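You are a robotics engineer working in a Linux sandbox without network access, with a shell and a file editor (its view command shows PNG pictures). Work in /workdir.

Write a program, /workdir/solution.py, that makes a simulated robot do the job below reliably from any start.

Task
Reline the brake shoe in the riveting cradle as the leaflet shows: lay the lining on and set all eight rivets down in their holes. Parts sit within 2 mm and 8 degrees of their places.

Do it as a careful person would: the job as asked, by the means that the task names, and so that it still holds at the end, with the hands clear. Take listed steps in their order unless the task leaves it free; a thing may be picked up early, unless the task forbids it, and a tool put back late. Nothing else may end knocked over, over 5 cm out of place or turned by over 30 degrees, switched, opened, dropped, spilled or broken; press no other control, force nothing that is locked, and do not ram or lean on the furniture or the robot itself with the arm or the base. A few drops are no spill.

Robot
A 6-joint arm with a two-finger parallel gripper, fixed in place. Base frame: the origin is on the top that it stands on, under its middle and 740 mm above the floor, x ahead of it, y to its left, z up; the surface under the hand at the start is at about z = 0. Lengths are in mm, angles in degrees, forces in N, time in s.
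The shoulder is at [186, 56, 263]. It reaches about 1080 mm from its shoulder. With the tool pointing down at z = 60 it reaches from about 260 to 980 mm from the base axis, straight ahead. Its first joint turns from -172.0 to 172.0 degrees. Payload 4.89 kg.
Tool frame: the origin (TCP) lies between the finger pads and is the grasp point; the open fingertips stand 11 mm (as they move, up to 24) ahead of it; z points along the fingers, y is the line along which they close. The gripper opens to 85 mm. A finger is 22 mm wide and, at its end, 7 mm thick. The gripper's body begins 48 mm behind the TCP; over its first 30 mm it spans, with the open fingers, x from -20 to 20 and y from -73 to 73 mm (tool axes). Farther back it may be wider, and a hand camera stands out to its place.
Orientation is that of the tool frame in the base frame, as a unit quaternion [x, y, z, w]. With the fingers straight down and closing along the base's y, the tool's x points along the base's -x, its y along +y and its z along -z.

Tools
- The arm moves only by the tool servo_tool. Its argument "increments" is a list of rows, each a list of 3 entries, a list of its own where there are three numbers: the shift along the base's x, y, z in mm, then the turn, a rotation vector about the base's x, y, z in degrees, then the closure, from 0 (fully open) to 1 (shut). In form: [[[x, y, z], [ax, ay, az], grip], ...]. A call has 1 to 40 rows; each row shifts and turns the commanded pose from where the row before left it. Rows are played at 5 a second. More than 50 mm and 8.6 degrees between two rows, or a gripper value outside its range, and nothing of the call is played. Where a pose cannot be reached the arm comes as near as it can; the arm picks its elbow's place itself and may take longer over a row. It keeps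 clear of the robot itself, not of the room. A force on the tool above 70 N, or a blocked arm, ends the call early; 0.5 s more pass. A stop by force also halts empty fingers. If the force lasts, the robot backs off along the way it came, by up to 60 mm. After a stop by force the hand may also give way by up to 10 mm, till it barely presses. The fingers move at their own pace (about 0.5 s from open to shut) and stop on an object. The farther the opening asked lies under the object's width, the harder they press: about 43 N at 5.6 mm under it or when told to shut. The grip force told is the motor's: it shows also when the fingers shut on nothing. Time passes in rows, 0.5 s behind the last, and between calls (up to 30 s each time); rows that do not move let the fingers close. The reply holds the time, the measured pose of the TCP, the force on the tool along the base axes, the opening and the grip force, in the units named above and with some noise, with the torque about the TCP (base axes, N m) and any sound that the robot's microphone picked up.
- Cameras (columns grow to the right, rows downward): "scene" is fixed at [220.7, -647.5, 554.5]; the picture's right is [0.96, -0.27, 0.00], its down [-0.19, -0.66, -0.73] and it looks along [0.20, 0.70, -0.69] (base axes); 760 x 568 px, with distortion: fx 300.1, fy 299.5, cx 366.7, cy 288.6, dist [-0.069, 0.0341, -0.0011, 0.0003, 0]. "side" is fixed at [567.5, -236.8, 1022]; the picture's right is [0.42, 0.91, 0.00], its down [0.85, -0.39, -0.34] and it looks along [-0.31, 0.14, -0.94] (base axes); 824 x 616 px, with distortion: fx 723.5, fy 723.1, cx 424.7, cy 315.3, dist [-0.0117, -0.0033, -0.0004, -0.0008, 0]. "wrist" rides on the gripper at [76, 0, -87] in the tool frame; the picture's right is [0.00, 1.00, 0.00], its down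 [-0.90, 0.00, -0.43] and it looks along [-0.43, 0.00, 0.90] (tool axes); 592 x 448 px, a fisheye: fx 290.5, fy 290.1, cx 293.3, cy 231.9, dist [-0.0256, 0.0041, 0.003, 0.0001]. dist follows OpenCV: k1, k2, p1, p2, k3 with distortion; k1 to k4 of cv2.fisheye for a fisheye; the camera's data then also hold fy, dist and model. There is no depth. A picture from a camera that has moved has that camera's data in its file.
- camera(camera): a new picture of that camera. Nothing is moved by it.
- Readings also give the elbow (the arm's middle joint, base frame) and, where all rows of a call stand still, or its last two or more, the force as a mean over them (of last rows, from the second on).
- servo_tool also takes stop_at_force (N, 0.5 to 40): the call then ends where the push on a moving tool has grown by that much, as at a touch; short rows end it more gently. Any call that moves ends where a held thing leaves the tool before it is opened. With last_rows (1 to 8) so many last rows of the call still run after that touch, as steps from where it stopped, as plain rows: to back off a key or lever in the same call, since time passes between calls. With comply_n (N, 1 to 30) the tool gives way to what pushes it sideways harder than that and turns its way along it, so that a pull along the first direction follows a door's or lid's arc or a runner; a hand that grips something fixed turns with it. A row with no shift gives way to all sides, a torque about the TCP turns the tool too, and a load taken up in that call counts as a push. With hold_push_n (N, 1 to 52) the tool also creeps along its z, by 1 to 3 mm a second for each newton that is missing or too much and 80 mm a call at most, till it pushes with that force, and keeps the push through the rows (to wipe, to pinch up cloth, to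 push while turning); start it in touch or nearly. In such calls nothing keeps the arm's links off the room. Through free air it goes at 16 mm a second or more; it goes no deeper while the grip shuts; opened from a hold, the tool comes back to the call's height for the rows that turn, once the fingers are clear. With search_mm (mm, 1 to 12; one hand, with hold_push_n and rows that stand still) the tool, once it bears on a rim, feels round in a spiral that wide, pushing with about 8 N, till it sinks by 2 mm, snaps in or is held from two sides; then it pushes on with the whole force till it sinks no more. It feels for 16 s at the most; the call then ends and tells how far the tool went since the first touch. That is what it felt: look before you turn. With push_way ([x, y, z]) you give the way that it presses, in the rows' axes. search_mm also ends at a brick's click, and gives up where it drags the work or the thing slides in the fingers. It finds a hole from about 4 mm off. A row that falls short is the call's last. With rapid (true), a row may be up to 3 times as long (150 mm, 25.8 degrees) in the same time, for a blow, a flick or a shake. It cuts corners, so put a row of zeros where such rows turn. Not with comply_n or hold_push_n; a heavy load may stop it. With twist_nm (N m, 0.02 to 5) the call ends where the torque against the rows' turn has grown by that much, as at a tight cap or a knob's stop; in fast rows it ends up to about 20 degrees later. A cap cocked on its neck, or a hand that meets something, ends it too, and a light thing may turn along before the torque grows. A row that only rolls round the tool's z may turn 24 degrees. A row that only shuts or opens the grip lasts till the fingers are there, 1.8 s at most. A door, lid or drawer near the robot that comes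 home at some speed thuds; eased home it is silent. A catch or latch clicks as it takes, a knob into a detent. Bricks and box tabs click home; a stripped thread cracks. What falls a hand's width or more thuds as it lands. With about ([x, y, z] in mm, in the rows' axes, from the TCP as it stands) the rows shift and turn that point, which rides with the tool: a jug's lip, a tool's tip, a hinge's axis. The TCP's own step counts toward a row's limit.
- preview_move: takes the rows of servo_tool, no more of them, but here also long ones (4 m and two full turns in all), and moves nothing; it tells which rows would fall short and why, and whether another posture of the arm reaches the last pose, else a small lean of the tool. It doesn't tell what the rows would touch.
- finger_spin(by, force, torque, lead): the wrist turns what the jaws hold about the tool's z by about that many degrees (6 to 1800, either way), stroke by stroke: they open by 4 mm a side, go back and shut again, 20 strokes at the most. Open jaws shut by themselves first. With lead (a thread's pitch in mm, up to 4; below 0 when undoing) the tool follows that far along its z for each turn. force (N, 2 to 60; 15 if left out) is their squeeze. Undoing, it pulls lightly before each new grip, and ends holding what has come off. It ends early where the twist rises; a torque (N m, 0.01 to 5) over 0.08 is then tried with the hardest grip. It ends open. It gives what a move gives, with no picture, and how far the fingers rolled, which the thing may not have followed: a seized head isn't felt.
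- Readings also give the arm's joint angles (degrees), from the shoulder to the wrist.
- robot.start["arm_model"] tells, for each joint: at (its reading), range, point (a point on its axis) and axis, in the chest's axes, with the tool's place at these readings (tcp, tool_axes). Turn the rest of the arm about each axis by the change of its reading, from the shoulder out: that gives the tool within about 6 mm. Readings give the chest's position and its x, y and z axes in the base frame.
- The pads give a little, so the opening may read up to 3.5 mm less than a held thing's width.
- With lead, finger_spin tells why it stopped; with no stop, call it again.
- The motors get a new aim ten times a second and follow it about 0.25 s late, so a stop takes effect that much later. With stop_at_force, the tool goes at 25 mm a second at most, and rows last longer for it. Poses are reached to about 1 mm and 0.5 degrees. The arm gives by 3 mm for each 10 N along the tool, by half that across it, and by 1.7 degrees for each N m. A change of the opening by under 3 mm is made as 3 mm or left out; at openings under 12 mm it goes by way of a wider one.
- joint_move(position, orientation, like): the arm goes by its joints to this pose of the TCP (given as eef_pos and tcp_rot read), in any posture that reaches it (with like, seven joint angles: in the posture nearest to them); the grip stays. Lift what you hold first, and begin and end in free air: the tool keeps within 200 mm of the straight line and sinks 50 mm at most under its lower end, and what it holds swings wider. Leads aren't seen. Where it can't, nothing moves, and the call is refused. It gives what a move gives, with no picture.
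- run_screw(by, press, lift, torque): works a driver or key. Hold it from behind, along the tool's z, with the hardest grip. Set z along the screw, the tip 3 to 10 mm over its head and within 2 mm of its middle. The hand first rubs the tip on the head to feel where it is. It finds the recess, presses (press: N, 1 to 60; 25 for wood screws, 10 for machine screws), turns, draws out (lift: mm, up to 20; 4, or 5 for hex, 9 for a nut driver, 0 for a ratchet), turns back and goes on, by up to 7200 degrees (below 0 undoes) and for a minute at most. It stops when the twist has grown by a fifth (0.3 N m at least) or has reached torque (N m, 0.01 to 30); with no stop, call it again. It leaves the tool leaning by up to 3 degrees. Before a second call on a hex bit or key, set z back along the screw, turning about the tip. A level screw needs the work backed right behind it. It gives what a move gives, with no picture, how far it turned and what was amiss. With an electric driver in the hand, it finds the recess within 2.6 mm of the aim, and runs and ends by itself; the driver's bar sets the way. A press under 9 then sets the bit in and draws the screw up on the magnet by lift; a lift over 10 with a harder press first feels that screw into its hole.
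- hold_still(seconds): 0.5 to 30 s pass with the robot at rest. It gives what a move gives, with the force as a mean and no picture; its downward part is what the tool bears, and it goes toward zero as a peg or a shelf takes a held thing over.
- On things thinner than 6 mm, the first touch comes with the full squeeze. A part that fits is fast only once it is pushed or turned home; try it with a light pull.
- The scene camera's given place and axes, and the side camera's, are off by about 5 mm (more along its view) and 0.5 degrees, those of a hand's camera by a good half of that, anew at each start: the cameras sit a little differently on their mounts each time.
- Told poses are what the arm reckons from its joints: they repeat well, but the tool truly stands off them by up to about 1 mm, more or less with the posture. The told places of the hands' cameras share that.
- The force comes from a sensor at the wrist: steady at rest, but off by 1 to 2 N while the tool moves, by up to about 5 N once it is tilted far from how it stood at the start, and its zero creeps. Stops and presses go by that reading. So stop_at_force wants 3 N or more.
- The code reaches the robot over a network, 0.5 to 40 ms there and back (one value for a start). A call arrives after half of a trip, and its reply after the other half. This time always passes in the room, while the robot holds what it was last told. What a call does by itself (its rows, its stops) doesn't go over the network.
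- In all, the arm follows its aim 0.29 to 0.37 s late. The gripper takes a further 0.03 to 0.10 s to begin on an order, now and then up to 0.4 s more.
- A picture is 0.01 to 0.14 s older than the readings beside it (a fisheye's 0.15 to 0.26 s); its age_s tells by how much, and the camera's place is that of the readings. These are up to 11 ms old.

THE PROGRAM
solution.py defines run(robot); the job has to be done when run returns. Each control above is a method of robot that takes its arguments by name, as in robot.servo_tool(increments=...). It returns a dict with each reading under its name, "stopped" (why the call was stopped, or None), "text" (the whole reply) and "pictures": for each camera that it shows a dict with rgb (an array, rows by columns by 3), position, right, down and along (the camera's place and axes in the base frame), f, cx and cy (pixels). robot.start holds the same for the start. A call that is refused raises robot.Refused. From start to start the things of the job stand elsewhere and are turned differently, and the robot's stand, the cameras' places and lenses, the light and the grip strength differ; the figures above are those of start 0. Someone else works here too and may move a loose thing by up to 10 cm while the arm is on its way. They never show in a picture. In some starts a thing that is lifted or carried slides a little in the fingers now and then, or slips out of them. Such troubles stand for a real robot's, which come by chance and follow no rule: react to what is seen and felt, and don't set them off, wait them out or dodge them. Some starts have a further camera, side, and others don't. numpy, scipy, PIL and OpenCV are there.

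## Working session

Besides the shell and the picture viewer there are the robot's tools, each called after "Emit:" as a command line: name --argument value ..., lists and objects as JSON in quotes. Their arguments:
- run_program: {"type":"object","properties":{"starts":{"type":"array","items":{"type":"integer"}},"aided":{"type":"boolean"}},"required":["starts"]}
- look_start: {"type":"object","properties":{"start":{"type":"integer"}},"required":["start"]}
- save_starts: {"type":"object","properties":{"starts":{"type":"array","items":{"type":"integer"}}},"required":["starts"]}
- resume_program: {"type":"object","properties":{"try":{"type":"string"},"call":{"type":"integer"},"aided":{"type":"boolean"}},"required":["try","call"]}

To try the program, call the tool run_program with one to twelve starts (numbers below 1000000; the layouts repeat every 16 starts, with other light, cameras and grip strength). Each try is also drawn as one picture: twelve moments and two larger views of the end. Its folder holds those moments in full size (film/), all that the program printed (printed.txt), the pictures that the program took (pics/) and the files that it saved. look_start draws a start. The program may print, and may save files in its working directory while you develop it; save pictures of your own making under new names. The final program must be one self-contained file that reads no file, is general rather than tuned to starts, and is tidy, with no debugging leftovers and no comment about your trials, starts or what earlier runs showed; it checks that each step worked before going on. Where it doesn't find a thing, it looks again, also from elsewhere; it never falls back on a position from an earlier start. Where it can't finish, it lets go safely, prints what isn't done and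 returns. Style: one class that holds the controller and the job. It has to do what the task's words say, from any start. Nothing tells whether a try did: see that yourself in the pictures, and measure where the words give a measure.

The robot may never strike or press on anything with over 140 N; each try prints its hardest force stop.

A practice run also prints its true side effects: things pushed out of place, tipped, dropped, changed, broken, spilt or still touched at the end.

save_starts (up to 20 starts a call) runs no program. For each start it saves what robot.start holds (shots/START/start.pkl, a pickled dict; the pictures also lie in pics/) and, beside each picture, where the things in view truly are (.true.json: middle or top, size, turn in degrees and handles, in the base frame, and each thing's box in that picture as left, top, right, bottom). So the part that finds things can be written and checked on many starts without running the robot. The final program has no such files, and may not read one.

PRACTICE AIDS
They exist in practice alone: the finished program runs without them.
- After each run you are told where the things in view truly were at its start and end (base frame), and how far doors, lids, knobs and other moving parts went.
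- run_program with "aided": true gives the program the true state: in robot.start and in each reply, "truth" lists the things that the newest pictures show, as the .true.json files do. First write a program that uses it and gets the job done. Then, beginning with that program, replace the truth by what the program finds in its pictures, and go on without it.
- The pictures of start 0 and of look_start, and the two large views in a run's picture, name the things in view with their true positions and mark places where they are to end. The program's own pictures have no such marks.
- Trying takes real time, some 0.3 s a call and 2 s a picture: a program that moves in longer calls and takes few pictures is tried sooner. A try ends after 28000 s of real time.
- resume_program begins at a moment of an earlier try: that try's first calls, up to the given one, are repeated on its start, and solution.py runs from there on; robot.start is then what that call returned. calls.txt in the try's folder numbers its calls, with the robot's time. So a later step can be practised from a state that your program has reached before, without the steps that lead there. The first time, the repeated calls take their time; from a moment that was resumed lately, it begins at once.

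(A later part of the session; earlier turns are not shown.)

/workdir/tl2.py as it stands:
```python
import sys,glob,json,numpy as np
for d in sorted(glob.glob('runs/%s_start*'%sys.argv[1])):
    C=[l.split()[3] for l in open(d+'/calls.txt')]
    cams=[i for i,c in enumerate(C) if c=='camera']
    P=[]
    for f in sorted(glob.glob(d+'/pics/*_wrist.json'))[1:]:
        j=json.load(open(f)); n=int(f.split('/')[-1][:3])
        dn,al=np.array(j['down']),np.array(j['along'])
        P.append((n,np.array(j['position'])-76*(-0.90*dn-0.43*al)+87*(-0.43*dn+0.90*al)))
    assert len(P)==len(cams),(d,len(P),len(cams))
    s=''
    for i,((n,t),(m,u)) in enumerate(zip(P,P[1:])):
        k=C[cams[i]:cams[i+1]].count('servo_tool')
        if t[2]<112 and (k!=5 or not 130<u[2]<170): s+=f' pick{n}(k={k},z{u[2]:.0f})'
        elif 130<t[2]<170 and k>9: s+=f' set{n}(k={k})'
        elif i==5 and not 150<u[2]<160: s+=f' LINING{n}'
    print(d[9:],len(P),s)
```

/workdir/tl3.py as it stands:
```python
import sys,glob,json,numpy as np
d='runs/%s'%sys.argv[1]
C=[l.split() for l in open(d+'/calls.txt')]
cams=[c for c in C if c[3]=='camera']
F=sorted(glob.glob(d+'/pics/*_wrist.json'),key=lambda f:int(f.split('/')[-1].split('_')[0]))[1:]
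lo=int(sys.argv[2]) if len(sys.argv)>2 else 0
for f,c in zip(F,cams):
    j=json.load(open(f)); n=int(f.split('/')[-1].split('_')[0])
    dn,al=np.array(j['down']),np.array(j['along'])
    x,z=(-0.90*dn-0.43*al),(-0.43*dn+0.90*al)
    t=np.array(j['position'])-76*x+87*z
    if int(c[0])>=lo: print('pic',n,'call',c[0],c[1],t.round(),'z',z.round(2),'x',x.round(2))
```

Emit:
run_program --starts '[140,141,142,143,144,145,146,147,148,149,150,151]'

```text
start 140: the program ran to its end; ended at 862 s after 474 calls; force stops 0; side effects: none; picture: runs/060_start140/film.png
truly, at the start (base frame, mm): new brake lining middle [295.0, 185.0, 32.0], turned -90.0 degrees; brass rivet middle [179.0, -344.0, 10.0], turned 88.0 degrees; brass rivet middle [391.0, -350.0, 22.0], turned 92.0 degrees; brass rivet middle [198.0, -278.0, 10.0], turned -95.0 degrees; brass rivet middle [353.0, -327.0, 22.0], turned -89.0 degrees; brass rivet middle [197.0, -477.0, 10.0], turned -114.0 degrees; brass rivet middle [354.0, -373.0, 22.0], turned -89.0 degrees; brass rivet middle [265.0, -277.0, 22.0], turned -92.0 degrees; brass rivet middle [429.0, -300.0, 22.0], turned -13.0 degrees; rivet board middle [348.0, -350.0, 10.0], turned -89.0 degrees
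truly, at the end (base frame, mm): new brake lining middle [311.0, -75.0, 89.0], turned -90.0 degrees; brass rivet middle [326.0, -100.0, 92.0], turned 124.0 degrees; brass rivet middle [294.0, -1.0, 76.0], turned -169.0 degrees; brass rivet middle [326.0, -49.0, 92.0], turned 18.0 degrees; brass rivet middle [295.0, -149.0, 77.0], turned 31.0 degrees; brass rivet middle [295.0, -49.0, 92.0], turned -93.0 degrees; brass rivet middle [326.0, -149.0, 77.0], turned -77.0 degrees; brass rivet middle [326.0, -1.0, 76.0], turned 78.0 degrees; brass rivet middle [295.0, -100.0, 92.0], turned -37.0 degrees; riveting cradle middle [310.0, -75.0, 49.0], turned -90.0 degrees; relining leaflet middle [582.0, -84.0, 133.0], turned -90.0 degrees; rivet board middle [348.0, -350.0, 10.0], turned -89.0 degrees; lining board middle [315.0, 185.0, 6.0], turned -90.0 degrees

start 141: the program ran to its end; ended at 322 s after 202 calls; force stops 0; side effects: none; picture: runs/060_start141/film.png
truly, at the start (base frame, mm): new brake lining middle [289.0, 286.0, 32.0], turned -88.0 degrees; brass rivet middle [233.0, -239.0, 22.0], turned -115.0 degrees; brass rivet middle [399.0, -71.0, 10.0], turned 23.0 degrees; brass rivet middle [189.0, -294.0, 10.0], turned -157.0 degrees; brass rivet middle [320.0, -212.0, 22.0], turned -90.0 degrees; brass rivet middle [225.0, -106.0, 10.0], turned 38.0 degrees; brass rivet middle [320.0, -258.0, 22.0], turned -90.0 degrees; brass rivet middle [213.0, -33.0, 10.0], turned -143.0 degrees; brass rivet middle [357.0, -378.0, 10.0], turned 98.0 degrees; relining leaflet middle [575.0, 21.0, 133.0], turned -91.0 degrees; riveting cradle middle [310.0, 25.0, 49.0], turned -90.0 degrees; rivet board middle [315.0, -235.0, 10.0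], turned -90.0 degrees
truly, at the end (base frame, mm): new brake lining middle [311.0, 25.0, 89.0], turned -90.0 degrees; brass rivet middle [295.0, 99.0, 76.0], turned -53.0 degrees; brass rivet middle [295.0, 0.0, 92.0], turned -15.0 degrees; brass rivet middle [326.0, 99.0, 76.0], turned -101.0 degrees; brass rivet middle [326.0, -49.0, 77.0], turned -83.0 degrees; brass rivet middle [326.0, 0.0, 92.0], turned 31.0 degrees; brass rivet middle [295.0, -49.0, 77.0], turned -83.0 degrees; brass rivet middle [326.0, 51.0, 92.0], turned 147.0 degrees; brass rivet middle [294.0, 51.0, 92.0], turned 148.0 degrees; riveting cradle middle [310.0, 25.0, 49.0], turned -90.0 degrees; rivet board middle [315.0, -235.0, 10.0], turned -90.0 degrees; relining leaflet middle [575.0, 21.0, 133.0], turned -91.0 degrees; lining board middle [309.0, 287.0, 6.0], turned -88.0 degrees

start 142: the program ran to its end; ended at 424 s after 265 calls; force stops 0; side effects: none; picture: runs/060_start142/film.png
truly, at the start (base frame, mm): new brake lining middle [305.0, 297.0, 32.0], turned -93.0 degrees; brass rivet middle [227.0, -44.0, 10.0], turned -122.0 degrees; brass rivet middle [399.0, -30.0, 10.0], turned -152.0 degrees; brass rivet middle [266.0, -126.0, 10.0], turned 65.0 degrees; brass rivet middle [331.0, -224.0, 22.0], turned -99.0 degrees; brass rivet middle [213.0, -327.0, 22.0], turned -169.0 degrees; brass rivet middle [324.0, -270.0, 22.0], turned -99.0 degrees; brass rivet middle [254.0, -217.0, 22.0], turned 172.0 degrees; brass rivet middle [360.0, -274.0, 22.0], turned -25.0 degrees; rivet board middle [322.0, -246.0, 10.0], turned -99.0 degrees
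truly, at the end (base frame, mm): new brake lining middle [311.0, 25.0, 89.0], turned -90.0 degrees; brass rivet middle [326.0, 51.0, 92.0], turned 170.0 degrees; brass rivet middle [294.0, 51.0, 92.0], turned -144.0 degrees; brass rivet middle [294.0, -1.0, 92.0], turned 57.0 degrees; brass rivet middle [326.0, 99.0, 76.0], turned 31.0 degrees; brass rivet middle [295.0, 99.0, 76.0], turned 70.0 degrees; brass rivet middle [294.0, -49.0, 76.0], turned -102.0 degrees; brass rivet middle [326.0, -1.0, 92.0], turned 169.0 degrees; brass rivet middle [326.0, -49.0, 76.0], turned -40.0 degrees; riveting cradle middle [310.0, 25.0, 49.0], turned -90.0 degrees; relining leaflet middle [569.0, 39.0, 133.0], turned -93.0 degrees; rivet board middle [322.0, -246.0, 10.0], turned -99.0 degrees; lining board middle [325.0, 296.0, 6.0], turned -93.0 degrees

start 143: the program ran to its end; ended at 316 s after 201 calls; force stops 0; side effects: none; picture: runs/060_start143/film.png
truly, at the start (base frame, mm): new brake lining middle [291.0, 215.0, 32.0], turned -94.0 degrees; brass rivet middle [219.0, -109.0, 10.0], turned 0.0 degrees; brass rivet middle [416.0, -166.0, 10.0], turned -67.0 degrees; brass rivet middle [221.0, -339.0, 22.0], turned 175.0 degrees; brass rivet middle [320.0, -312.0, 22.0], turned -90.0 degrees; brass rivet middle [220.0, -425.0, 22.0], turned 171.0 degrees; brass rivet middle [320.0, -358.0, 22.0], turned -90.0 degrees; brass rivet middle [217.0, -462.0, 10.0], turned 46.0 degrees; brass rivet middle [356.0, -224.0, 10.0], turned 10.0 degrees; rivet board middle [315.0, -335.0, 10.0], turned -90.0 degrees
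truly, at the end (base frame, mm): new brake lining middle [310.0, -75.0, 89.0], turned -90.0 degrees; brass rivet middle [326.0, -49.0, 92.0], turned -14.0 degrees; brass rivet middle [294.0, -100.0, 92.0], turned -61.0 degrees; brass rivet middle [326.0, -1.0, 76.0], turned -127.0 degrees; brass rivet middle [294.0, -1.0, 76.0], turned -54.0 degrees; brass rivet middle [326.0, -149.0, 76.0], turned -174.0 degrees; brass rivet middle [294.0, -149.0, 76.0], turned -106.0 degrees; brass rivet middle [294.0, -50.0, 92.0], turned 98.0 degrees; brass rivet middle [326.0, -101.0, 92.0], turned 25.0 degrees; riveting cradle middle [310.0, -75.0, 49.0], turned -90.0 degrees; relining leaflet middle [548.0, -82.0, 133.0], turned -89.0 degrees; rivet board middle [315.0, -336.0, 10.0], turned -90.0 degrees; lining board middle [311.0, 213.0, 6.0], turned -94.0 degrees

start 144: the program ran to its end; ended at 516 s after 307 calls; force stops 0; side effects: none; picture: runs/060_start144/film.png
truly, at the start (base frame, mm): new brake lining middle [286.0, 213.0, 32.0], turned -98.0 degrees; brass rivet middle [225.0, -30.0, 10.0], turned -107.0 degrees; brass rivet middle [396.0, -188.0, 10.0], turned 53.0 degrees; brass rivet middle [281.0, -229.0, 22.0], turned -98.0 degrees; brass rivet middle [348.0, -305.0, 22.0], turned -90.0 degrees; brass rivet middle [167.0, -301.0, 10.0], turned -59.0 degrees; brass rivet middle [348.0, -351.0, 22.0], turned -90.0 degrees; brass rivet middle [252.0, -377.0, 22.0], turned -80.0 degrees; brass rivet middle [427.0, -420.0, 22.0], turned 135.0 degrees; relining leaflet middle [571.0, -56.0, 133.0], turned -92.0 degrees; riveting cradle middle [310.0, -75.0, 49.0], turned -90.0 degrees
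truly, at the end (base frame, mm): new brake lining middle [309.0, -75.0, 89.0], turned -90.0 degrees; brass rivet middle [325.0, -49.0, 92.0], turned -44.0 degrees; brass rivet middle [294.0, -101.0, 92.0], turned 33.0 degrees; brass rivet middle [294.0, -1.0, 76.0], turned -31.0 degrees; brass rivet middle [325.0, -100.0, 92.0], turned -94.0 degrees; brass rivet middle [325.0, -1.0, 76.0], turned 9.0 degrees; brass rivet middle [294.0, -149.0, 76.0], turned -76.0 degrees; brass rivet middle [294.0, -49.0, 92.0], turned -5.0 degrees; brass rivet middle [325.0, -149.0, 76.0], turned 102.0 degrees; riveting cradle middle [310.0, -75.0, 49.0], turned -90.0 degrees; rivet board middle [343.0, -328.0, 10.0], turned -90.0 degrees; relining leaflet middle [571.0, -56.0, 133.0], turned -92.0 degrees; lining board middle [306.0, 210.0, 6.0], turned -98.0 degrees

start 145: the program ran to its end; ended at 442 s after 278 calls; force stops 0; side effects: none; picture: runs/060_start145/film.png
truly, at the start (base frame, mm): new brake lining middle [305.0, 244.0, 32.0], turned -83.0 degrees; brass rivet middle [226.0, -244.0, 22.0], turned -47.0 degrees; brass rivet middle [419.0, 35.0, 10.0], turned -69.0 degrees; brass rivet middle [260.0, -400.0, 22.0], turned -161.0 degrees; brass rivet middle [330.0, -275.0, 22.0], turned -81.0 degrees; brass rivet middle [209.0, -93.0, 10.0], turned 3.0 degrees; brass rivet middle [337.0, -320.0, 22.0], turned -81.0 degrees; brass rivet middle [185.0, -226.0, 10.0], turned 51.0 degrees; brass rivet middle [375.0, -288.0, 22.0], turned -79.0 degrees; relining leaflet middle [569.0, -15.0, 133.0], turned -93.0 degrees; lining board middle [325.0, 246.0, 6.0], turned -83.0 degrees; riveting cradle middle [310.0, -25.0, 49.0],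 turned -90.0 degrees
truly, at the end (base frame, mm): new brake lining middle [310.0, -25.0, 89.0], turned -90.0 degrees; brass rivet middle [326.0, -50.0, 92.0], turned -51.0 degrees; brass rivet middle [326.0, 1.0, 92.0], turned -56.0 degrees; brass rivet middle [294.0, 1.0, 92.0], turned -101.0 degrees; brass rivet middle [294.0, 49.0, 76.0], turned 78.0 degrees; brass rivet middle [294.0, -50.0, 92.0], turned 102.0 degrees; brass rivet middle [326.0, -99.0, 76.0], turned -31.0 degrees; brass rivet middle [326.0, 49.0, 76.0], turned 110.0 degrees; brass rivet middle [294.0, -99.0, 76.0], turned -102.0 degrees; riveting cradle middle [310.0, -25.0, 49.0], turned -90.0 degrees; relining leaflet middle [569.0, -15.0, 133.0], turned -93.0 degrees; rivet board middle [329.0, -298.0, 10.0], turned -81.0 degrees; lining board middle [325.0, 246.0, 6.0], turned -83.0 degrees

start 146: the program ran to its end; ended at 538 s after 333 calls; force stops 0; side effects: none; picture: runs/060_start146/film.png
truly, at the start (base frame, mm): new brake lining middle [302.0, 198.0, 32.0], turned -88.0 degrees; brass rivet middle [212.0, -173.0, 10.0], turned -43.0 degrees; brass rivet middle [419.0, -26.0, 10.0], turned -26.0 degrees; brass rivet middle [169.0, -348.0, 10.0], turned -131.0 degrees; brass rivet middle [328.0, -327.0, 22.0], turned -86.0 degrees; brass rivet middle [258.0, -469.0, 10.0], turned -105.0 degrees; brass rivet middle [332.0, -373.0, 22.0], turned -86.0 degrees; brass rivet middle [238.0, -395.0, 22.0], turned 20.0 degrees; brass rivet middle [393.0, -188.0, 10.0], turned -117.0 degrees; rivet board middle [325.0, -351.0, 10.0], turned -86.0 degrees; relining leaflet middle [560.0, -48.0, 133.0], turned -90.0 degrees
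truly, at the end (base frame, mm): new brake lining middle [310.0, -75.0, 89.0], turned -90.0 degrees; brass rivet middle [326.0, -100.0, 92.0], turned -36.0 degrees; brass rivet middle [326.0, -49.0, 92.0], turned 102.0 degrees; brass rivet middle [326.0, -1.0, 76.0], turned 127.0 degrees; brass rivet middle [294.0, -1.0, 76.0], turned 10.0 degrees; brass rivet middle [294.0, -49.0, 92.0], turned -105.0 degrees; brass rivet middle [294.0, -149.0, 76.0], turned -79.0 degrees; brass rivet middle [326.0, -149.0, 76.0], turned 11.0 degrees; brass rivet middle [294.0, -100.0, 92.0], turned -158.0 degrees; riveting cradle middle [310.0, -75.0, 49.0], turned -90.0 degrees; relining leaflet middle [560.0, -48.0, 133.0], turned -90.0 degrees; rivet board middle [325.0, -351.0, 10.0], turned -86.0 degrees; lining board middle [321.0, 198.0, 6.0], turned -88.0 degrees

start 147: the program ran to its end; ended at 454 s after 291 calls; force stops 0; side effects: none; picture: runs/060_start147/film.png
truly, at the start (base frame, mm): new brake lining middle [293.0, 307.0, 32.0], turned -98.0 degrees; brass rivet middle [256.0, -127.0, 6.0], turned 170.0 degrees; brass rivet middle [392.0, 155.0, 10.0], turned -168.0 degrees; brass rivet middle [224.0, -53.0, 10.0], turned 32.0 degrees; brass rivet middle [332.0, -217.0, 22.0], turned -90.0 degrees; brass rivet middle [168.0, -317.0, 10.0], turned 104.0 degrees; brass rivet middle [332.0, -263.0, 22.0], turned -90.0 degrees; brass rivet middle [252.0, -345.0, 10.0], turned -135.0 degrees; brass rivet middle [409.0, -174.0, 22.0], turned 101.0 degrees; relining leaflet middle [552.0, 62.0, 133.0], turned -89.0 degrees; riveting cradle middle [310.0, 25.0, 49.0], turned -90.0 degrees; rivet board middle [327.0, -240.0, 10.0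], turned -90.0 degrees
truly, at the end (base frame, mm): new brake lining middle [310.0, 26.0, 89.0], turned -90.0 degrees; brass rivet middle [294.0, 99.0, 76.0], turned -149.0 degrees; brass rivet middle [326.0, 51.0, 92.0], turned 169.0 degrees; brass rivet middle [294.0, 0.0, 92.0], turned 100.0 degrees; brass rivet middle [325.0, 0.0, 92.0], turned -53.0 degrees; brass rivet middle [326.0, -49.0, 77.0], turned 127.0 degrees; brass rivet middle [294.0, -49.0, 77.0], turned -76.0 degrees; brass rivet middle [294.0, 51.0, 92.0], turned -147.0 degrees; brass rivet middle [326.0, 99.0, 76.0], turned -169.0 degrees; riveting cradle middle [310.0, 25.0, 49.0], turned -90.0 degrees; relining leaflet middle [552.0, 62.0, 133.0], turned -89.0 degrees; rivet board middle [323.0, -241.0, 10.0], turned -89.0 degrees; lining board middle [312.0, 304.0, 6.0], turned -98.0 degrees

start 148: the program ran to its end; ended at 459 s after 294 calls; force stops 0; side effects: none; picture: runs/060_start148/film.png
truly, at the start (base frame, mm): new brake lining middle [287.0, 291.0, 32.0], turned -91.0 degrees; brass rivet middle [263.0, -330.0, 22.0], turned 175.0 degrees; brass rivet middle [399.0, -258.0, 22.0], turned 79.0 degrees; brass rivet middle [183.0, -297.0, 10.0], turned 118.0 degrees; brass rivet middle [342.0, -212.0, 22.0], turned -93.0 degrees; brass rivet middle [190.0, -222.0, 10.0], turned -162.0 degrees; brass rivet middle [340.0, -258.0, 22.0], turned -93.0 degrees; brass rivet middle [292.0, -378.0, 10.0], turned -53.0 degrees; brass rivet middle [414.0, -350.0, 6.0], turned 8.0 degrees; relining leaflet middle [562.0, 49.0, 133.0], turned -88.0 degrees; riveting cradle middle [310.0, 25.0, 49.0], turned -90.0 degrees; lining board middle [307.0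, 290.0, 6.0], turned -91.0 degrees
truly, at the end (base frame, mm): new brake lining middle [310.0, 25.0, 89.0], turned -90.0 degrees; brass rivet middle [294.0, 99.0, 77.0], turned -62.0 degrees; brass rivet middle [326.0, 0.0, 92.0], turned 101.0 degrees; brass rivet middle [326.0, -49.0, 76.0], turned -31.0 degrees; brass rivet middle [326.0, 99.0, 76.0], turned 32.0 degrees; brass rivet middle [326.0, 51.0, 92.0], turned -171.0 degrees; brass rivet middle [294.0, 0.0, 92.0], turned -102.0 degrees; brass rivet middle [294.0, 51.0, 92.0], turned -11.0 degrees; brass rivet middle [294.0, -49.0, 77.0], turned 10.0 degrees; riveting cradle middle [310.0, 25.0, 49.0], turned -90.0 degrees; relining leaflet middle [562.0, 49.0, 133.0], turned -88.0 degrees; rivet board middle [336.0, -235.0, 10.0], turned -93.0 degrees; lining board middle [307.0, 291.0, 6.0], turned -91.0 degrees

start 149: the program ran to its end; ended at 331 s after 210 calls; force stops 0; side effects: none; picture: runs/060_start149/film.png
truly, at the start (base frame, mm): new brake lining middle [294.0, 209.0, 32.0], turned -91.0 degrees; brass rivet middle [212.0, -205.0, 10.0], turned -178.0 degrees; brass rivet middle [403.0, -9.0, 10.0], turned 104.0 degrees; brass rivet middle [238.0, -446.0, 6.0], turned 68.0 degrees; brass rivet middle [320.0, -312.0, 22.0], turned -90.0 degrees; brass rivet middle [286.0, -293.0, 22.0], turned 132.0 degrees; brass rivet middle [320.0, -358.0, 22.0], turned -90.0 degrees; brass rivet middle [179.0, -419.0, 10.0], turned 23.0 degrees; brass rivet middle [347.0, -442.0, 10.0], turned 125.0 degrees; rivet board middle [315.0, -335.0, 10.0], turned -90.0 degrees; relining leaflet middle [575.0, -107.0, 133.0], turned -91.0 degrees; riveting cradle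 middle [310.0, -75.0, 49.0], turned -90.0 degrees
truly, at the end (base frame, mm): new brake lining middle [309.0, -75.0, 89.0], turned -90.0 degrees; brass rivet middle [294.0, -100.0, 92.0], turned -178.0 degrees; brass rivet middle [326.0, -49.0, 92.0], turned 90.0 degrees; brass rivet middle [325.0, -149.0, 76.0], turned 37.0 degrees; brass rivet middle [294.0, -1.0, 76.0], turned -10.0 degrees; brass rivet middle [326.0, -100.0, 92.0], turned 128.0 degrees; brass rivet middle [326.0, -1.0, 76.0], turned -50.0 degrees; brass rivet middle [294.0, -149.0, 76.0], turned 102.0 degrees; brass rivet middle [294.0, -49.0, 92.0], turned 124.0 degrees; riveting cradle middle [310.0, -75.0, 49.0], turned -90.0 degrees; rivet board middle [315.0, -334.0, 10.0], turned -90.0 degrees; relining leaflet middle [575.0, -107.0, 133.0], turned -91.0 degrees; lining board middle [314.0, 209.0, 6.0], turned -91.0 degrees; new pad board middle [220.0, -330.0, -163.0], turned -90.0 degrees

start 150: the program ran to its end; ended at 311 s after 195 calls; force stops 0; side effects: none; picture: runs/060_start150/film.png
truly, at the start (base frame, mm): new brake lining middle [299.0, 197.0, 32.0], turned -90.0 degrees; brass rivet middle [224.0, -109.0, 10.0], turned 146.0 degrees; brass rivet middle [406.0, -443.0, 10.0], turned -170.0 degrees; brass rivet middle [210.0, -212.0, 10.0], turned 100.0 degrees; brass rivet middle [320.0, -312.0, 22.0], turned -90.0 degrees; brass rivet middle [304.0, -230.0, 10.0], turned -151.0 degrees; brass rivet middle [320.0, -358.0, 22.0], turned -90.0 degrees; brass rivet middle [303.0, -430.0, 22.0], turned -108.0 degrees; brass rivet middle [404.0, -158.0, 10.0], turned 147.0 degrees; relining leaflet middle [570.0, -42.0, 133.0],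 turned -93.0 degrees; lining board middle [319.0, 197.0, 6.0], turned -90.0 degrees; riveting cradle middle [310.0, -75.0, 49.0], turned -90.0 degrees
truly, at the end (base frame, mm): new brake lining middle [309.0, -75.0, 89.0], turned -90.0 degrees; brass rivet middle [325.0, -49.0, 92.0], turned 147.0 degrees; brass rivet middle [325.0, -149.0, 76.0], turned 149.0 degrees; brass rivet middle [294.0, -1.0, 76.0], turned 149.0 degrees; brass rivet middle [325.0, -1.0, 76.0], turned -52.0 degrees; brass rivet middle [325.0, -100.0, 92.0], turned -142.0 degrees; brass rivet middle [294.0, -149.0, 76.0], turned -54.0 degrees; brass rivet middle [294.0, -49.0, 92.0], turned -102.0 degrees; brass rivet middle [294.0, -100.0, 92.0], turned 123.0 degrees; riveting cradle middle [310.0, -75.0, 49.0], turned -90.0 degrees; rivet board middle [315.0, -335.0, 10.0], turned -90.0 degrees; relining leaflet middle [570.0, -42.0, 133.0], turned -93.0 degrees; lining board middle [319.0, 197.0, 6.0], turned -90.0 degrees

start 151: the program ran to its end; ended at 297 s after 191 calls; force stops 0; side effects: none; picture: runs/060_start151/film.png
truly, at the start (base frame, mm): new brake lining middle [295.0, 285.0, 32.0], turned -90.0 degrees; brass rivet middle [272.0, -127.0, 10.0], turned 100.0 degrees; brass rivet middle [400.0, -289.0, 22.0], turned 125.0 degrees; brass rivet middle [225.0, -319.0, 22.0], turned 106.0 degrees; brass rivet middle [320.0, -212.0, 22.0], turned -90.0 degrees; brass rivet middle [192.0, -290.0, 10.0], turned 15.0 degrees; brass rivet middle [320.0, -258.0, 22.0], turned -90.0 degrees; brass rivet middle [217.0, -216.0, 22.0], turned -145.0 degrees; brass rivet middle [394.0, -18.0, 10.0], turned 151.0 degrees; relining leaflet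 middle [557.0, 12.0, 133.0], turned -84.0 degrees
truly, at the end (base frame, mm): new brake lining middle [310.0, 25.0, 89.0], turned -90.0 degrees; brass rivet middle [294.0, -1.0, 92.0], turned 101.0 degrees; brass rivet middle [294.0, -49.0, 76.0], turned 127.0 degrees; brass rivet middle [294.0, 51.0, 92.0], turned 146.0 degrees; brass rivet middle [326.0, 0.0, 92.0], turned -91.0 degrees; brass rivet middle [325.0, -49.0, 76.0], turned 77.0 degrees; brass rivet middle [326.0, 99.0, 76.0], turned -31.0 degrees; brass rivet middle [294.0, 99.0, 76.0], turned -110.0 degrees; brass rivet middle [326.0, 51.0, 92.0], turned -169.0 degrees; riveting cradle middle [310.0, 25.0, 49.0], turned -90.0 degrees; relining leaflet middle [557.0, 12.0, 133.0], turned -84.0 degrees; rivet board middle [315.0, -235.0, 10.0], turned -90.0 degrees; lining board middle [315.0, 285.0, 6.0], turned -90.0 degrees; new pad board middle [220.0, -230.0, -163.0], turned -90.0 degrees
```

```bash
cd /workdir; python3 tl2.py 060; for d in runs/060_start*; do echo "$d: $(cat $d/printed.txt | head -5)"; done; python3 tl3.py 060_start140 | cut -c1-200 | head -150
```

```text
start140 100  pick82(k=6,z201) set115(k=13) set141(k=19) pick184(k=5,z127) pick243(k=6,z126) pick299(k=6,z202) pick351(k=5,z82) pick358(k=1,z92) pick361(k=1,z92) pick364(k=5,z126) pick382(k=5,z81) pick389(k=6,z139) pick425(k=5,z82) pick433(k=1,z92) pick436(k=5,z127) pick453(k=5,z84) pick460(k=6,z126)
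start141 45 
start142 58  pick82(k=6,z199) pick112(k=5,z123) pick261(k=6,z124)
start143 42  set126(k=10)
start144 66  set91(k=19) pick194(k=6,z127) pick212(k=1,z127) pick242(k=5,z81) pick249(k=5,z127)
start145 56  set159(k=14) set207(k=18)
start146 67  LINING26 set131(k=10) set155(k=19) pick261(k=6,z199) pick281(k=5,z86) pick288(k=1,z87) pick292(k=5,z124) set316(k=16)
start147 58  set108(k=14) set138(k=14) pick158(k=6,z125) pick199(k=1,z117) pick205(k=7,z135) pick242(k=5,z81) pick250(k=5,z126) set277(k=12)
start148 68  pick153(k=6,z199) set253(k=14)
start149 46 
start150 42 
start151 42 
runs/060_start140: 
runs/060_start141: 
runs/060_start142: 
runs/060_start143: 
runs/060_start144: 
runs/060_start145: 
runs/060_start146: 
runs/060_start147: 
runs/060_start148: 
runs/060_start149: 
runs/060_start150: 
runs/060_start151: 
pic 5 call 4 6.0 [399.  -0. 380.] z [-0.  0. -1.] x [-1.  0.  0.]
pic 8 call 7 9.7 [ 382. -342.  331.] z [ 0.21  0.   -0.98] x [-0.98  0.   -0.21]
pic 12 call 10 12.5 [382. -72. 331.] z [ 0.21  0.   -0.98] x [-0.98  0.   -0.21]
pic 15 call 13 15.4 [382. 178. 331.] z [ 0.2   0.   -0.98] x [-0.98 -0.   -0.2 ]
pic 19 call 16 20.9 [365. -73. 204.] z [ 0. -0. -1.] x [-1.  0. -0.]
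pic 26 call 21 36.3 [293. 185. 139.] z [-0. -0. -1.] x [ 0.  1. -0.]
pic 36 call 29 48.8 [308. -76. 156.] z [-0.  0. -1.] x [0. 1. 0.]
pic 46 call 37 61.5 [312. -93. 202.] z [ 0. -0. -1.] x [0.5  0.86 0.  ]
pic 49 call 40 65.2 [ 276. -101.  202.] z [-0.   -0.01 -1.  ] x [ 0.94 -0.34  0.  ]
pic 53 call 43 72.2 [301. 217. 205.] z [-0.  0. -1.] x [-1.  0.  0.]
pic 60 call 48 88.1 [396.  77. 204.] z [ 0.  0. -1.] x [-1. -0. -0.]
pic 63 call 51 90.3 [301. -42. 204.] z [ 0.    0.01 -1.  ] x [-1.    0.01 -0.  ]
pic 66 call 54 92.6 [ 395. -163.  204.] z [-0.  0. -1.] x [-1.    0.01  0.  ]
pic 70 call 57 94.7 [ 301. -272.  205.] z [-0.  0. -1.] x [-1.    0.01  0.  ]
pic 73 call 60 96.7 [ 396. -372.  204.] z [-0.  0. -1.] x [-1.    0.01  0.  ]
pic 76 call 63 98.8 [ 300. -472.  204.] z [-0.  0. -1.] x [-1.    0.01  0.  ]
pic 82 call 68 119.5 [ 195. -477.   95.] z [-0. -0. -1.] x [ 0.76 -0.64 -0.  ]
pic 93 call 77 134.4 [292. -43. 201.] z [ 0.  0. -1.] x [0.5  0.86 0.  ]
pic 96 call 80 138.3 [256. -76. 201.] z [ 0. -0. -1.] x [ 0.94 -0.34  0.  ]
pic 100 call 83 140.9 [327. -71. 195.] z [-0.19 -0.07 -0.98] x [ 0.92  0.33 -0.2 ]
pic 103 call 86 145.8 [298. -18. 184.] z [ 0.03 -0.19 -0.98] x [ 0.46  0.87 -0.16]
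pic 112 call 93 156.8 [294. -42. 162.] z [-0.08  0.34 -0.93] x [-0.15  0.92  0.35]
pic 115 call 96 158.8 [292. -38. 162.] z [-0.04  0.15 -0.99] x [-0.39  0.91  0.15]
pic 133 call 112 180.2 [ 263. -277.  107.] z [ 0. -0. -1.] x [-0.  1. -0.]
pic 141 call 119 191.2 [294. -38. 158.] z [ 0.   -0.16 -0.98] x [ 0.26  0.95 -0.15]
pic 165 call 140 227.6 [ 365. -322.  255.] z [-0. -0. -1.] x [-1.  0.  0.]
pic 168 call 143 230.5 [366. -73. 254.] z [-0.01 -0.   -1.  ] x [-1.    0.    0.01]
pic 171 call 146 233.3 [365. 177. 255.] z [-0.  0. -1.] x [-1.  0.  0.]
pic 177 call 151 246.3 [292. -38. 159.] z [ 0.01 -0.17 -0.98] x [ 0.86 -0.49  0.09]
pic 180 call 154 249.9 [295. -38. 163.] z [-0.04  0.1  -0.99] x [-0.26 -0.96 -0.08]
pic 184 call 158 254.7 [296. 140.  98.] z [-0.06  0.24 -0.97] x [-0.19 -0.95 -0.23]
pic 192 call 165 264.2 [242. 153. 127.] z [-0. -0. -1.] x [ 0.16 -0.98  0.  ]
pic 195 call 168 267.4 [292. 165. 127.] z [ 0. -0. -1.] x [ 0.94 -0.35  0.  ]
pic 199 call 171 270.0 [305. 116. 119.] z [-0.1   0.18 -0.98] x [ 0.48 -0.85 -0.2 ]
pic 202 call 174 273.0 [305.  -0. 202.] z [-0. -0. -1.] x [ 0.76 -0.64 -0.  ]
pic 205 call 177 276.3 [269. -33. 202.] z [-0.  0. -1.] x [-0.18 -0.98 -0.  ]
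pic 208 call 180 280.1 [335.  17. 202.] z [ 0.  0. -1.] x [-1.  0. -0.]
pic 212 call 183 287.8 [272. -16. 180.] z [ 0.19 -0.29 -0.94] x [ 0.27 -0.9   0.34]
pic 219 call 190 297.8 [292. -38. 160.] z [-0.1  -0.01 -0.99] x [ 0.53 -0.84 -0.04]
pic 222 call 193 302.2 [292. -40. 162.] z [ 0.19  0.01 -0.98] x [-0.92 -0.33 -0.18]
pic 228 call 198 309.1 [292. -40. 165.] z [ 0.18  0.01 -0.98] x [-0.93 -0.33 -0.17]
pic 231 call 201 311.8 [329. -39. 196.] z [-0.  0. -1.] x [-0.5  -0.86 -0.  ]
pic 240 call 209 325.3 [293. -38. 163.] z [-0.   -0.16 -0.98] x [-0.86 -0.49  0.08]
pic 243 call 212 328.8 [300. 142. 107.] z [-0. -0. -1.] x [-0.77 -0.64  0.  ]
pic 253 call 221 339.7 [332. 105. 126.] z [-0.  0. -1.] x [-0.76 -0.64  0.  ]
pic 256 call 224 341.9 [277. 151. 119.] z [ 0.2   0.07 -0.98] x [-0.92 -0.33 -0.21]
pic 262 call 229 356.2 [335. 131. 127.] z [-0.  0. -1.] x [-0.76  0.64  0.  ]
pic 267 call 234 373.7 [ 196. -279.   96.] z [ 0.  0. -1.] x [-1. -0. -0.]
pic 275 call 241 386.8 [326. -40. 159.] z [ 0.   -0.15 -0.99] x [ 0.5  -0.85  0.13]
pic 280 call 246 394.0 [326. -39. 163.] z [-0.01 -0.15 -0.99] x [ 0.5  -0.86  0.13]
pic 284 call 249 398.1 [ 427. -301.  107.] z [ 0.  0. -1.] x [-0.34 -0.94 -0.  ]
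pic 291 call 256 408.4 [ 294. -111.  159.] z [-0.    0.15 -0.99] x [-0.76 -0.64 -0.1 ]
pic 296 call 261 415.4 [ 292. -111.  163.] z [-0.01  0.16 -0.98] x [-0.76 -0.64 -0.1 ]
pic 299 call 264 419.0 [ 350. -327.  107.] z [-0.  0. -1.] x [-0.98 -0.17  0.  ]
pic 309 call 273 430.1 [ 365. -199.  202.] z [-0.  0. -1.] x [-0.77 -0.64 -0.  ]
pic 312 call 276 432.8 [ 317. -186.  195.] z [ 0.21 -0.   -0.98] x [-0.98  0.   -0.21]
pic 315 call 279 435.1 [ 381. -149.  201.] z [ 0. -0. -1.] x [-0.94  0.34 -0.  ]
pic 318 call 282 442.8 [ 177. -344.   96.] z [-0.  0. -1.] x [-0.5   0.86  0.  ]
pic 326 call 289 453.4 [ 325. -111.  159.] z [-0.    0.15 -0.99] x [-0.87  0.49  0.08]
pic 331 call 294 460.4 [ 323. -110.  163.] z [ 0.03  0.12 -0.99] x [-0.86  0.5   0.03]
pic 334 call 297 464.0 [ 389. -350.  107.] z [ 0.  0. -1.] x [-0.76  0.64  0.  ]
pic 342 call 304 476.6 [293.  30. 136.] z [-0.   -0.46 -0.89] x [-0.42 -0.8   0.42]
pic 347 call 309 483.6 [294.  30. 140.] z [ 0.01 -0.44 -0.9 ] x [-0.42 -0.81  0.4 ]
pic 351 call 312 515.9 [245. 218. 102.] z [-0. -0. -1.] x [-0. -1.  0.]
pic 358 call 319 530.5 [275. 208.  82.] z [ 0.43 -0.75 -0.5 ] x [ 0.5   0.65 -0.56]
pic 361 call 322 533.6 [291. 204.  92.] z [ 0.06 -0.65 -0.75] x [ 0.16  0.75 -0.64]
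pic 364 call 325 536.4 [289. 201.  92.] z [ 0.06 -0.54 -0.84] x [ 0.46  0.76 -0.46]
pic 372 call 332 546.6 [259. 218. 126.] z [-0.  0. -1.] x [ 0.94  0.34 -0.  ]
pic 375 call 335 549.0 [322. 182. 119.] z [-0.2   0.   -0.98] x [ 0.98  0.   -0.2 ]
pic 378 call 338 551.7 [270. 171. 126.] z [-0.  0. -1.] x [ 0.76 -0.64 -0.  ]
pic 382 call 341 582.8 [298. 180. 104.] z [ 0.  0. -1.] x [ 0.71 -0.7  -0.  ]
pic 389 call 348 594.8 [282. 213.  81.] z [ 0.43 -0.75 -0.5 ] x [ 0.7  -0.07  0.7 ]
pic 397 call 356 608.4 [331. 253. 139.] z [-0.  0. -1.] x [-0.5  -0.86  0.  ]
pic 400 call 359 610.5 [304. 143. 119.] z [ 0.16  0.14 -0.98] x [-0.75 -0.63 -0.21]
pic 404 call 362 614.2 [307. 161. 119.] z [-0.1   0.18 -0.98] x [ 0.49 -0.84 -0.21]
pic 409 call 367 632.2 [283. 189.  95.] z [ 0.04 -0.1  -0.99] x [ 0.43 -0.9   0.1 ]
pic 417 call 374 647.4 [325.   9. 136.] z [-0.    0.83 -0.55] x [-0.    0.55  0.83]
pic 422 call 379 654.4 [326.   9. 139.] z [-0.    0.84 -0.53] x [-0.    0.53  0.84]
pic 425 call 382 680.0 [ 312. -230.   92.] z [-0. -0. -1.] x [-0.  1. -0.]
pic 433 call 389 695.7 [314. 165.  82.] z [-0.44 -0.75 -0.5 ] x [-0.5   0.66 -0.56]
pic 436 call 392 698.7 [298. 250.  92.] z [-0.07 -0.65 -0.75] x [-0.17  0.75 -0.63]
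pic 443 call 399 709.5 [274. 241. 127.] z [-0.  0. -1.] x [ 0.76  0.64 -0.  ]
pic 446 call 402 712.8 [253. 244. 119.] z [ 0.03 -0.21 -0.98] x [-0.17  0.96 -0.21]
pic 449 call 405 716.1 [296. 207. 126.] z [-0.  0. -1.] x [-0.94  0.34  0.  ]
pic 453 call 408 744.9 [287. 231. 104.] z [-0. -0. -1.] x [-0.96  0.26  0.  ]
pic 460 call 415 758.4 [313. 208.  84.] z [-0.43  0.75 -0.5 ] x [0.3  0.64 0.71]
pic 468 call 423 774.3 [315. 243. 126.] z [ 0. -0. -1.] x [ 0.17 -0.98  0.  ]
pic 471 call 426 778.1 [323. 228. 119.] z [-0.21  0.   -0.98] x [ 0.98  0.   -0.21]
pic 474 call 429 780.1 [254. 290. 127.] z [-0. -0. -1.] x [ 1. -0. -0.]
pic 478 call 432 790.2 [295. 231.  95.] z [-0. -0. -1.] x [-0.53  0.84 -0.  ]
pic 485 call 439 804.8 [ 303. -161.  137.] z [-0.48 -0.66 -0.58] x [-0.11 -0.61  0.78]
pic 490 call 444 811.9 [ 303. -164.  141.] z [-0.48 -0.67 -0.56] x [-0.11 -0.59  0.8 ]
pic 493 call 447 817.9 [ 378. -358.  127.] z [-0.01  0.   -1.  ] x [-0.76  0.64  0.  ]
pic 496 call 450 821.8 [ 375. -384.  127.] z [ 0.  0. -1.] x [-0.76 -0.64 -0.  ]
pic 499 call 453 824.9 [ 395. -386.  120.] z [-0.04  0.21 -0.98] x [ 0.17 -0.96 -0.21]
pic 503 call 456 833.6 [ 354. -373.  108.] z [ 0. -0. -1.] x [-0.17 -0.98  0.  ]
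pic 510 call 463 843.7 [ 327. -179.  137.] z [ 0.    0.45 -0.89] x [ 0.09 -0.89 -0.45]
pic 515 call 468 850.7 [ 327. -181.  140.] z [-0.09  0.45 -0.89] x [ 0.09 -0.88 -0.45]
pic 518 call 471 858.1 [314. -93. 203.] z [-0.  0. -1.] x [ 0.5   0.86 -0.  ]
pic 521 call 474 861.8 [ 277. -101.  203.] z [ 0.  0. -1.] x [ 0.94 -0.34  0.  ]
```

View /workdir/runs/060_start140/film.png

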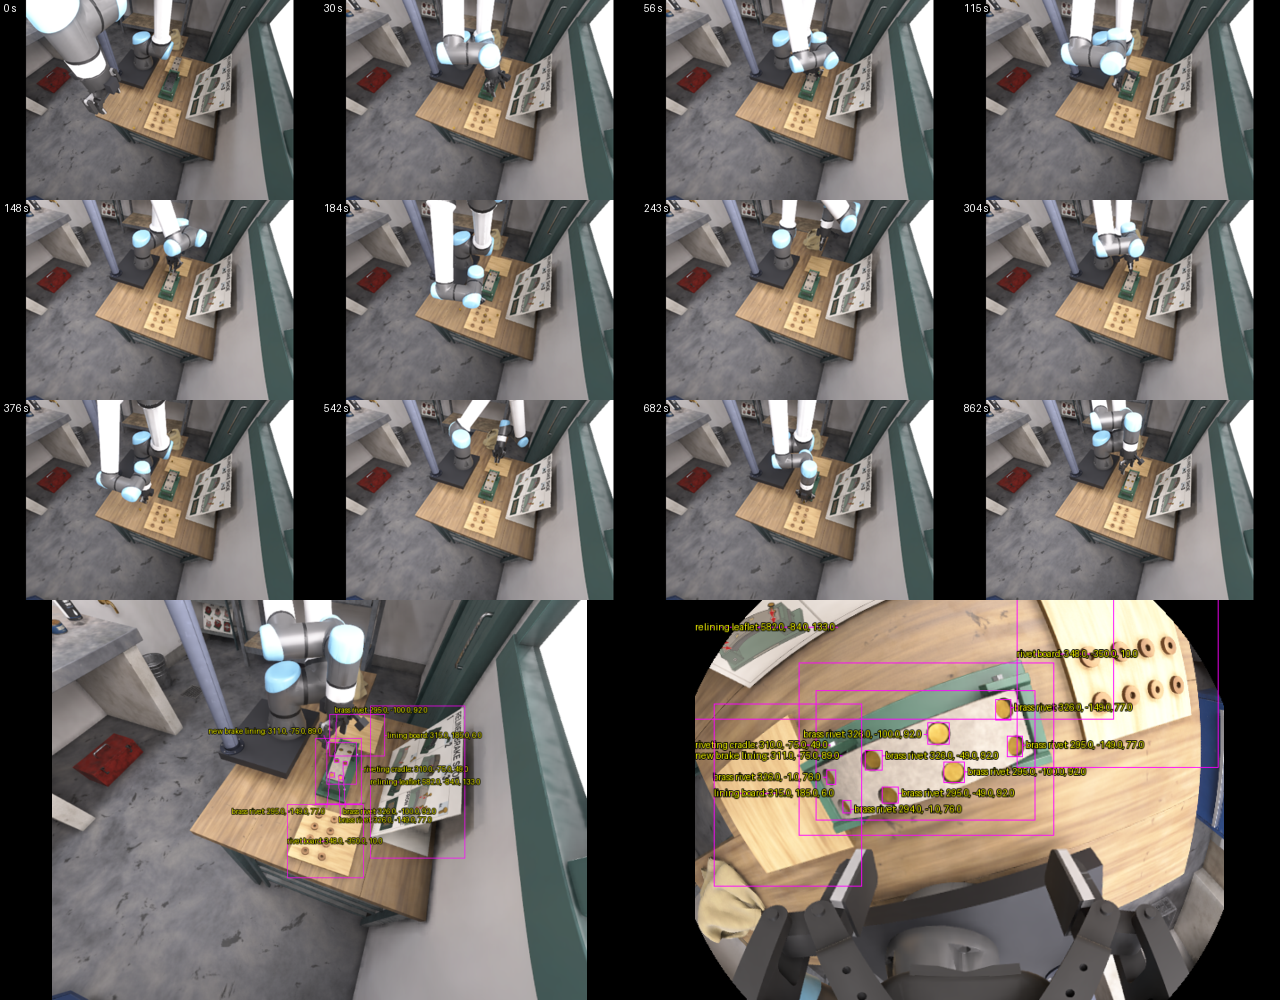

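```bash
cd /workdir; cat /tmp/m2.py; cat tl2.py; python3 /tmp/m2.py 060_start140:82,93,100,112,115,133,141,177,180,184,192,212; sed -n 60,160p runs/060_start140/calls.txt | cut -c1-170
```

```text
import sys,cv2,numpy as np
ims=[]
for a in sys.argv[1:]:
    s,ns=a.split(':')
    for n in ns.split(','):
        im=cv2.imread(f'runs/{s}/pics/{int(n):03d}_wrist.png')
        im=cv2.resize(im,None,fx=.75,fy=.75,interpolation=cv2.INTER_AREA)
        cv2.putText(im,f'{s[4:]} {n}',(5,18),0,.55,(0,255,0),2); ims.append(im)
while len(ims)%4: ims.append(ims[0]*0)
cv2.imwrite('v/a.png',np.vstack([np.hstack(ims[i:i+4]) for i in range(0,len(ims),4)]))
import sys,glob,json,numpy as np
for d in sorted(glob.glob('runs/%s_start*'%sys.argv[1])):
    C=[l.split()[3] for l in open(d+'/calls.txt')]
    cams=[i for i,c in enumerate(C) if c=='camera']
    P=[]
    for f in sorted(glob.glob(d+'/pics/*_wrist.json'))[1:]:
        j=json.load(open(f)); n=int(f.split('/')[-1][:3])
        dn,al=np.array(j['down']),np.array(j['along'])
        P.append((n,np.array(j['position'])-76*(-0.90*dn-0.43*al)+87*(-0.43*dn+0.90*al)))
    assert len(P)==len(cams),(d,len(P),len(cams))
    s=''
    for i,((n,t),(m,u)) in enumerate(zip(P,P[1:])):
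        k=C[cams[i]:cams[i+1]].count('servo_tool')
        if t[2]<112 and (k!=5 or not 130<u[2]<170): s+=f' pick{n}(k={k},z{u[2]:.0f})'
        elif 130<t[2]<170 and k>9: s+=f' set{n}(k={k})'
        elif i==5 and not 150<u[2]<160: s+=f' LINING{n}'
    print(d[9:],len(P),s)
60 96.7 s camera
61 96.9 s preview_move
62 98.8 s servo_tool
63 98.8 s camera
64 115.5 s servo_tool
65 116.7 s servo_tool
66 116.8 s preview_move
67 119.5 s servo_tool
68 119.5 s camera
69 121.4 s servo_tool
70 123.0 s servo_tool
71 124.7 s servo_tool
72 127.0 s servo_tool
73 127.2 s preview_move
74 131.4 s servo_tool
75 132.1 s preview_move
76 134.4 s servo_tool
77 134.4 s camera
78 134.8 s preview_move
79 138.3 s servo_tool
80 138.3 s camera
81 138.6 s preview_move
82 140.9 s servo_tool
83 140.9 s camera
84 143.3 s preview_move
85 145.8 s servo_tool
86 145.8 s camera
87 147.8 s servo_tool
88 149.6 s servo_tool
89 151.3 s servo_tool
90 153.5 s servo_tool
91 153.8 s preview_move
92 156.8 s servo_tool
93 156.8 s camera
94 157.1 s preview_move
95 158.8 s servo_tool
96 158.8 s camera
97 160.4 s servo_tool
98 162.2 s servo_tool
99 163.5 s servo_tool
100 165.2 s servo_tool
101 166.4 s servo_tool
102 167.9 s servo_tool
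103 169.2 s servo_tool
104 170.7 s servo_tool
105 172.7 s servo_tool
106 174.0 s servo_tool
107 174.9 s servo_tool
108 174.9 s preview_move
109 176.6 s servo_tool
110 177.7 s preview_move
111 180.2 s servo_tool
112 180.2 s camera
113 182.1 s servo_tool
114 183.8 s servo_tool
115 185.4 s servo_tool
116 187.7 s servo_tool
117 187.9 s preview_move
118 191.2 s servo_tool
119 191.2 s camera
120 192.8 s servo_tool
121 194.7 s servo_tool
122 196.0 s servo_tool
123 197.3 s servo_tool
124 198.5 s servo_tool
125 200.0 s servo_tool
126 201.2 s servo_tool
127 202.7 s servo_tool
128 203.9 s servo_tool
129 205.5 s servo_tool
130 206.7 s servo_tool
131 208.2 s servo_tool
132 209.4 s servo_tool
133 210.9 s servo_tool
134 212.3 s servo_tool
135 214.0 s servo_tool
136 222.8 s servo_tool
137 223.9 s servo_tool
138 224.0 s preview_move
139 227.6 s servo_tool
140 227.6 s camera
141 227.8 s preview_move
142 230.5 s servo_tool
143 230.5 s camera
144 230.6 s preview_move
145 233.3 s servo_tool
146 233.3 s camera
147 242.9 s servo_tool
148 243.8 s servo_tool
149 243.8 s preview_move
150 246.3 s servo_tool
151 246.3 s camera
152 246.6 s preview_move
153 249.9 s servo_tool
154 249.9 s camera
155 251.7 s servo_tool
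156 252.4 s preview_move
157 254.7 s servo_tool
158 254.7 s camera
159 256.1 s servo_tool
160 258.4 s servo_tool
```

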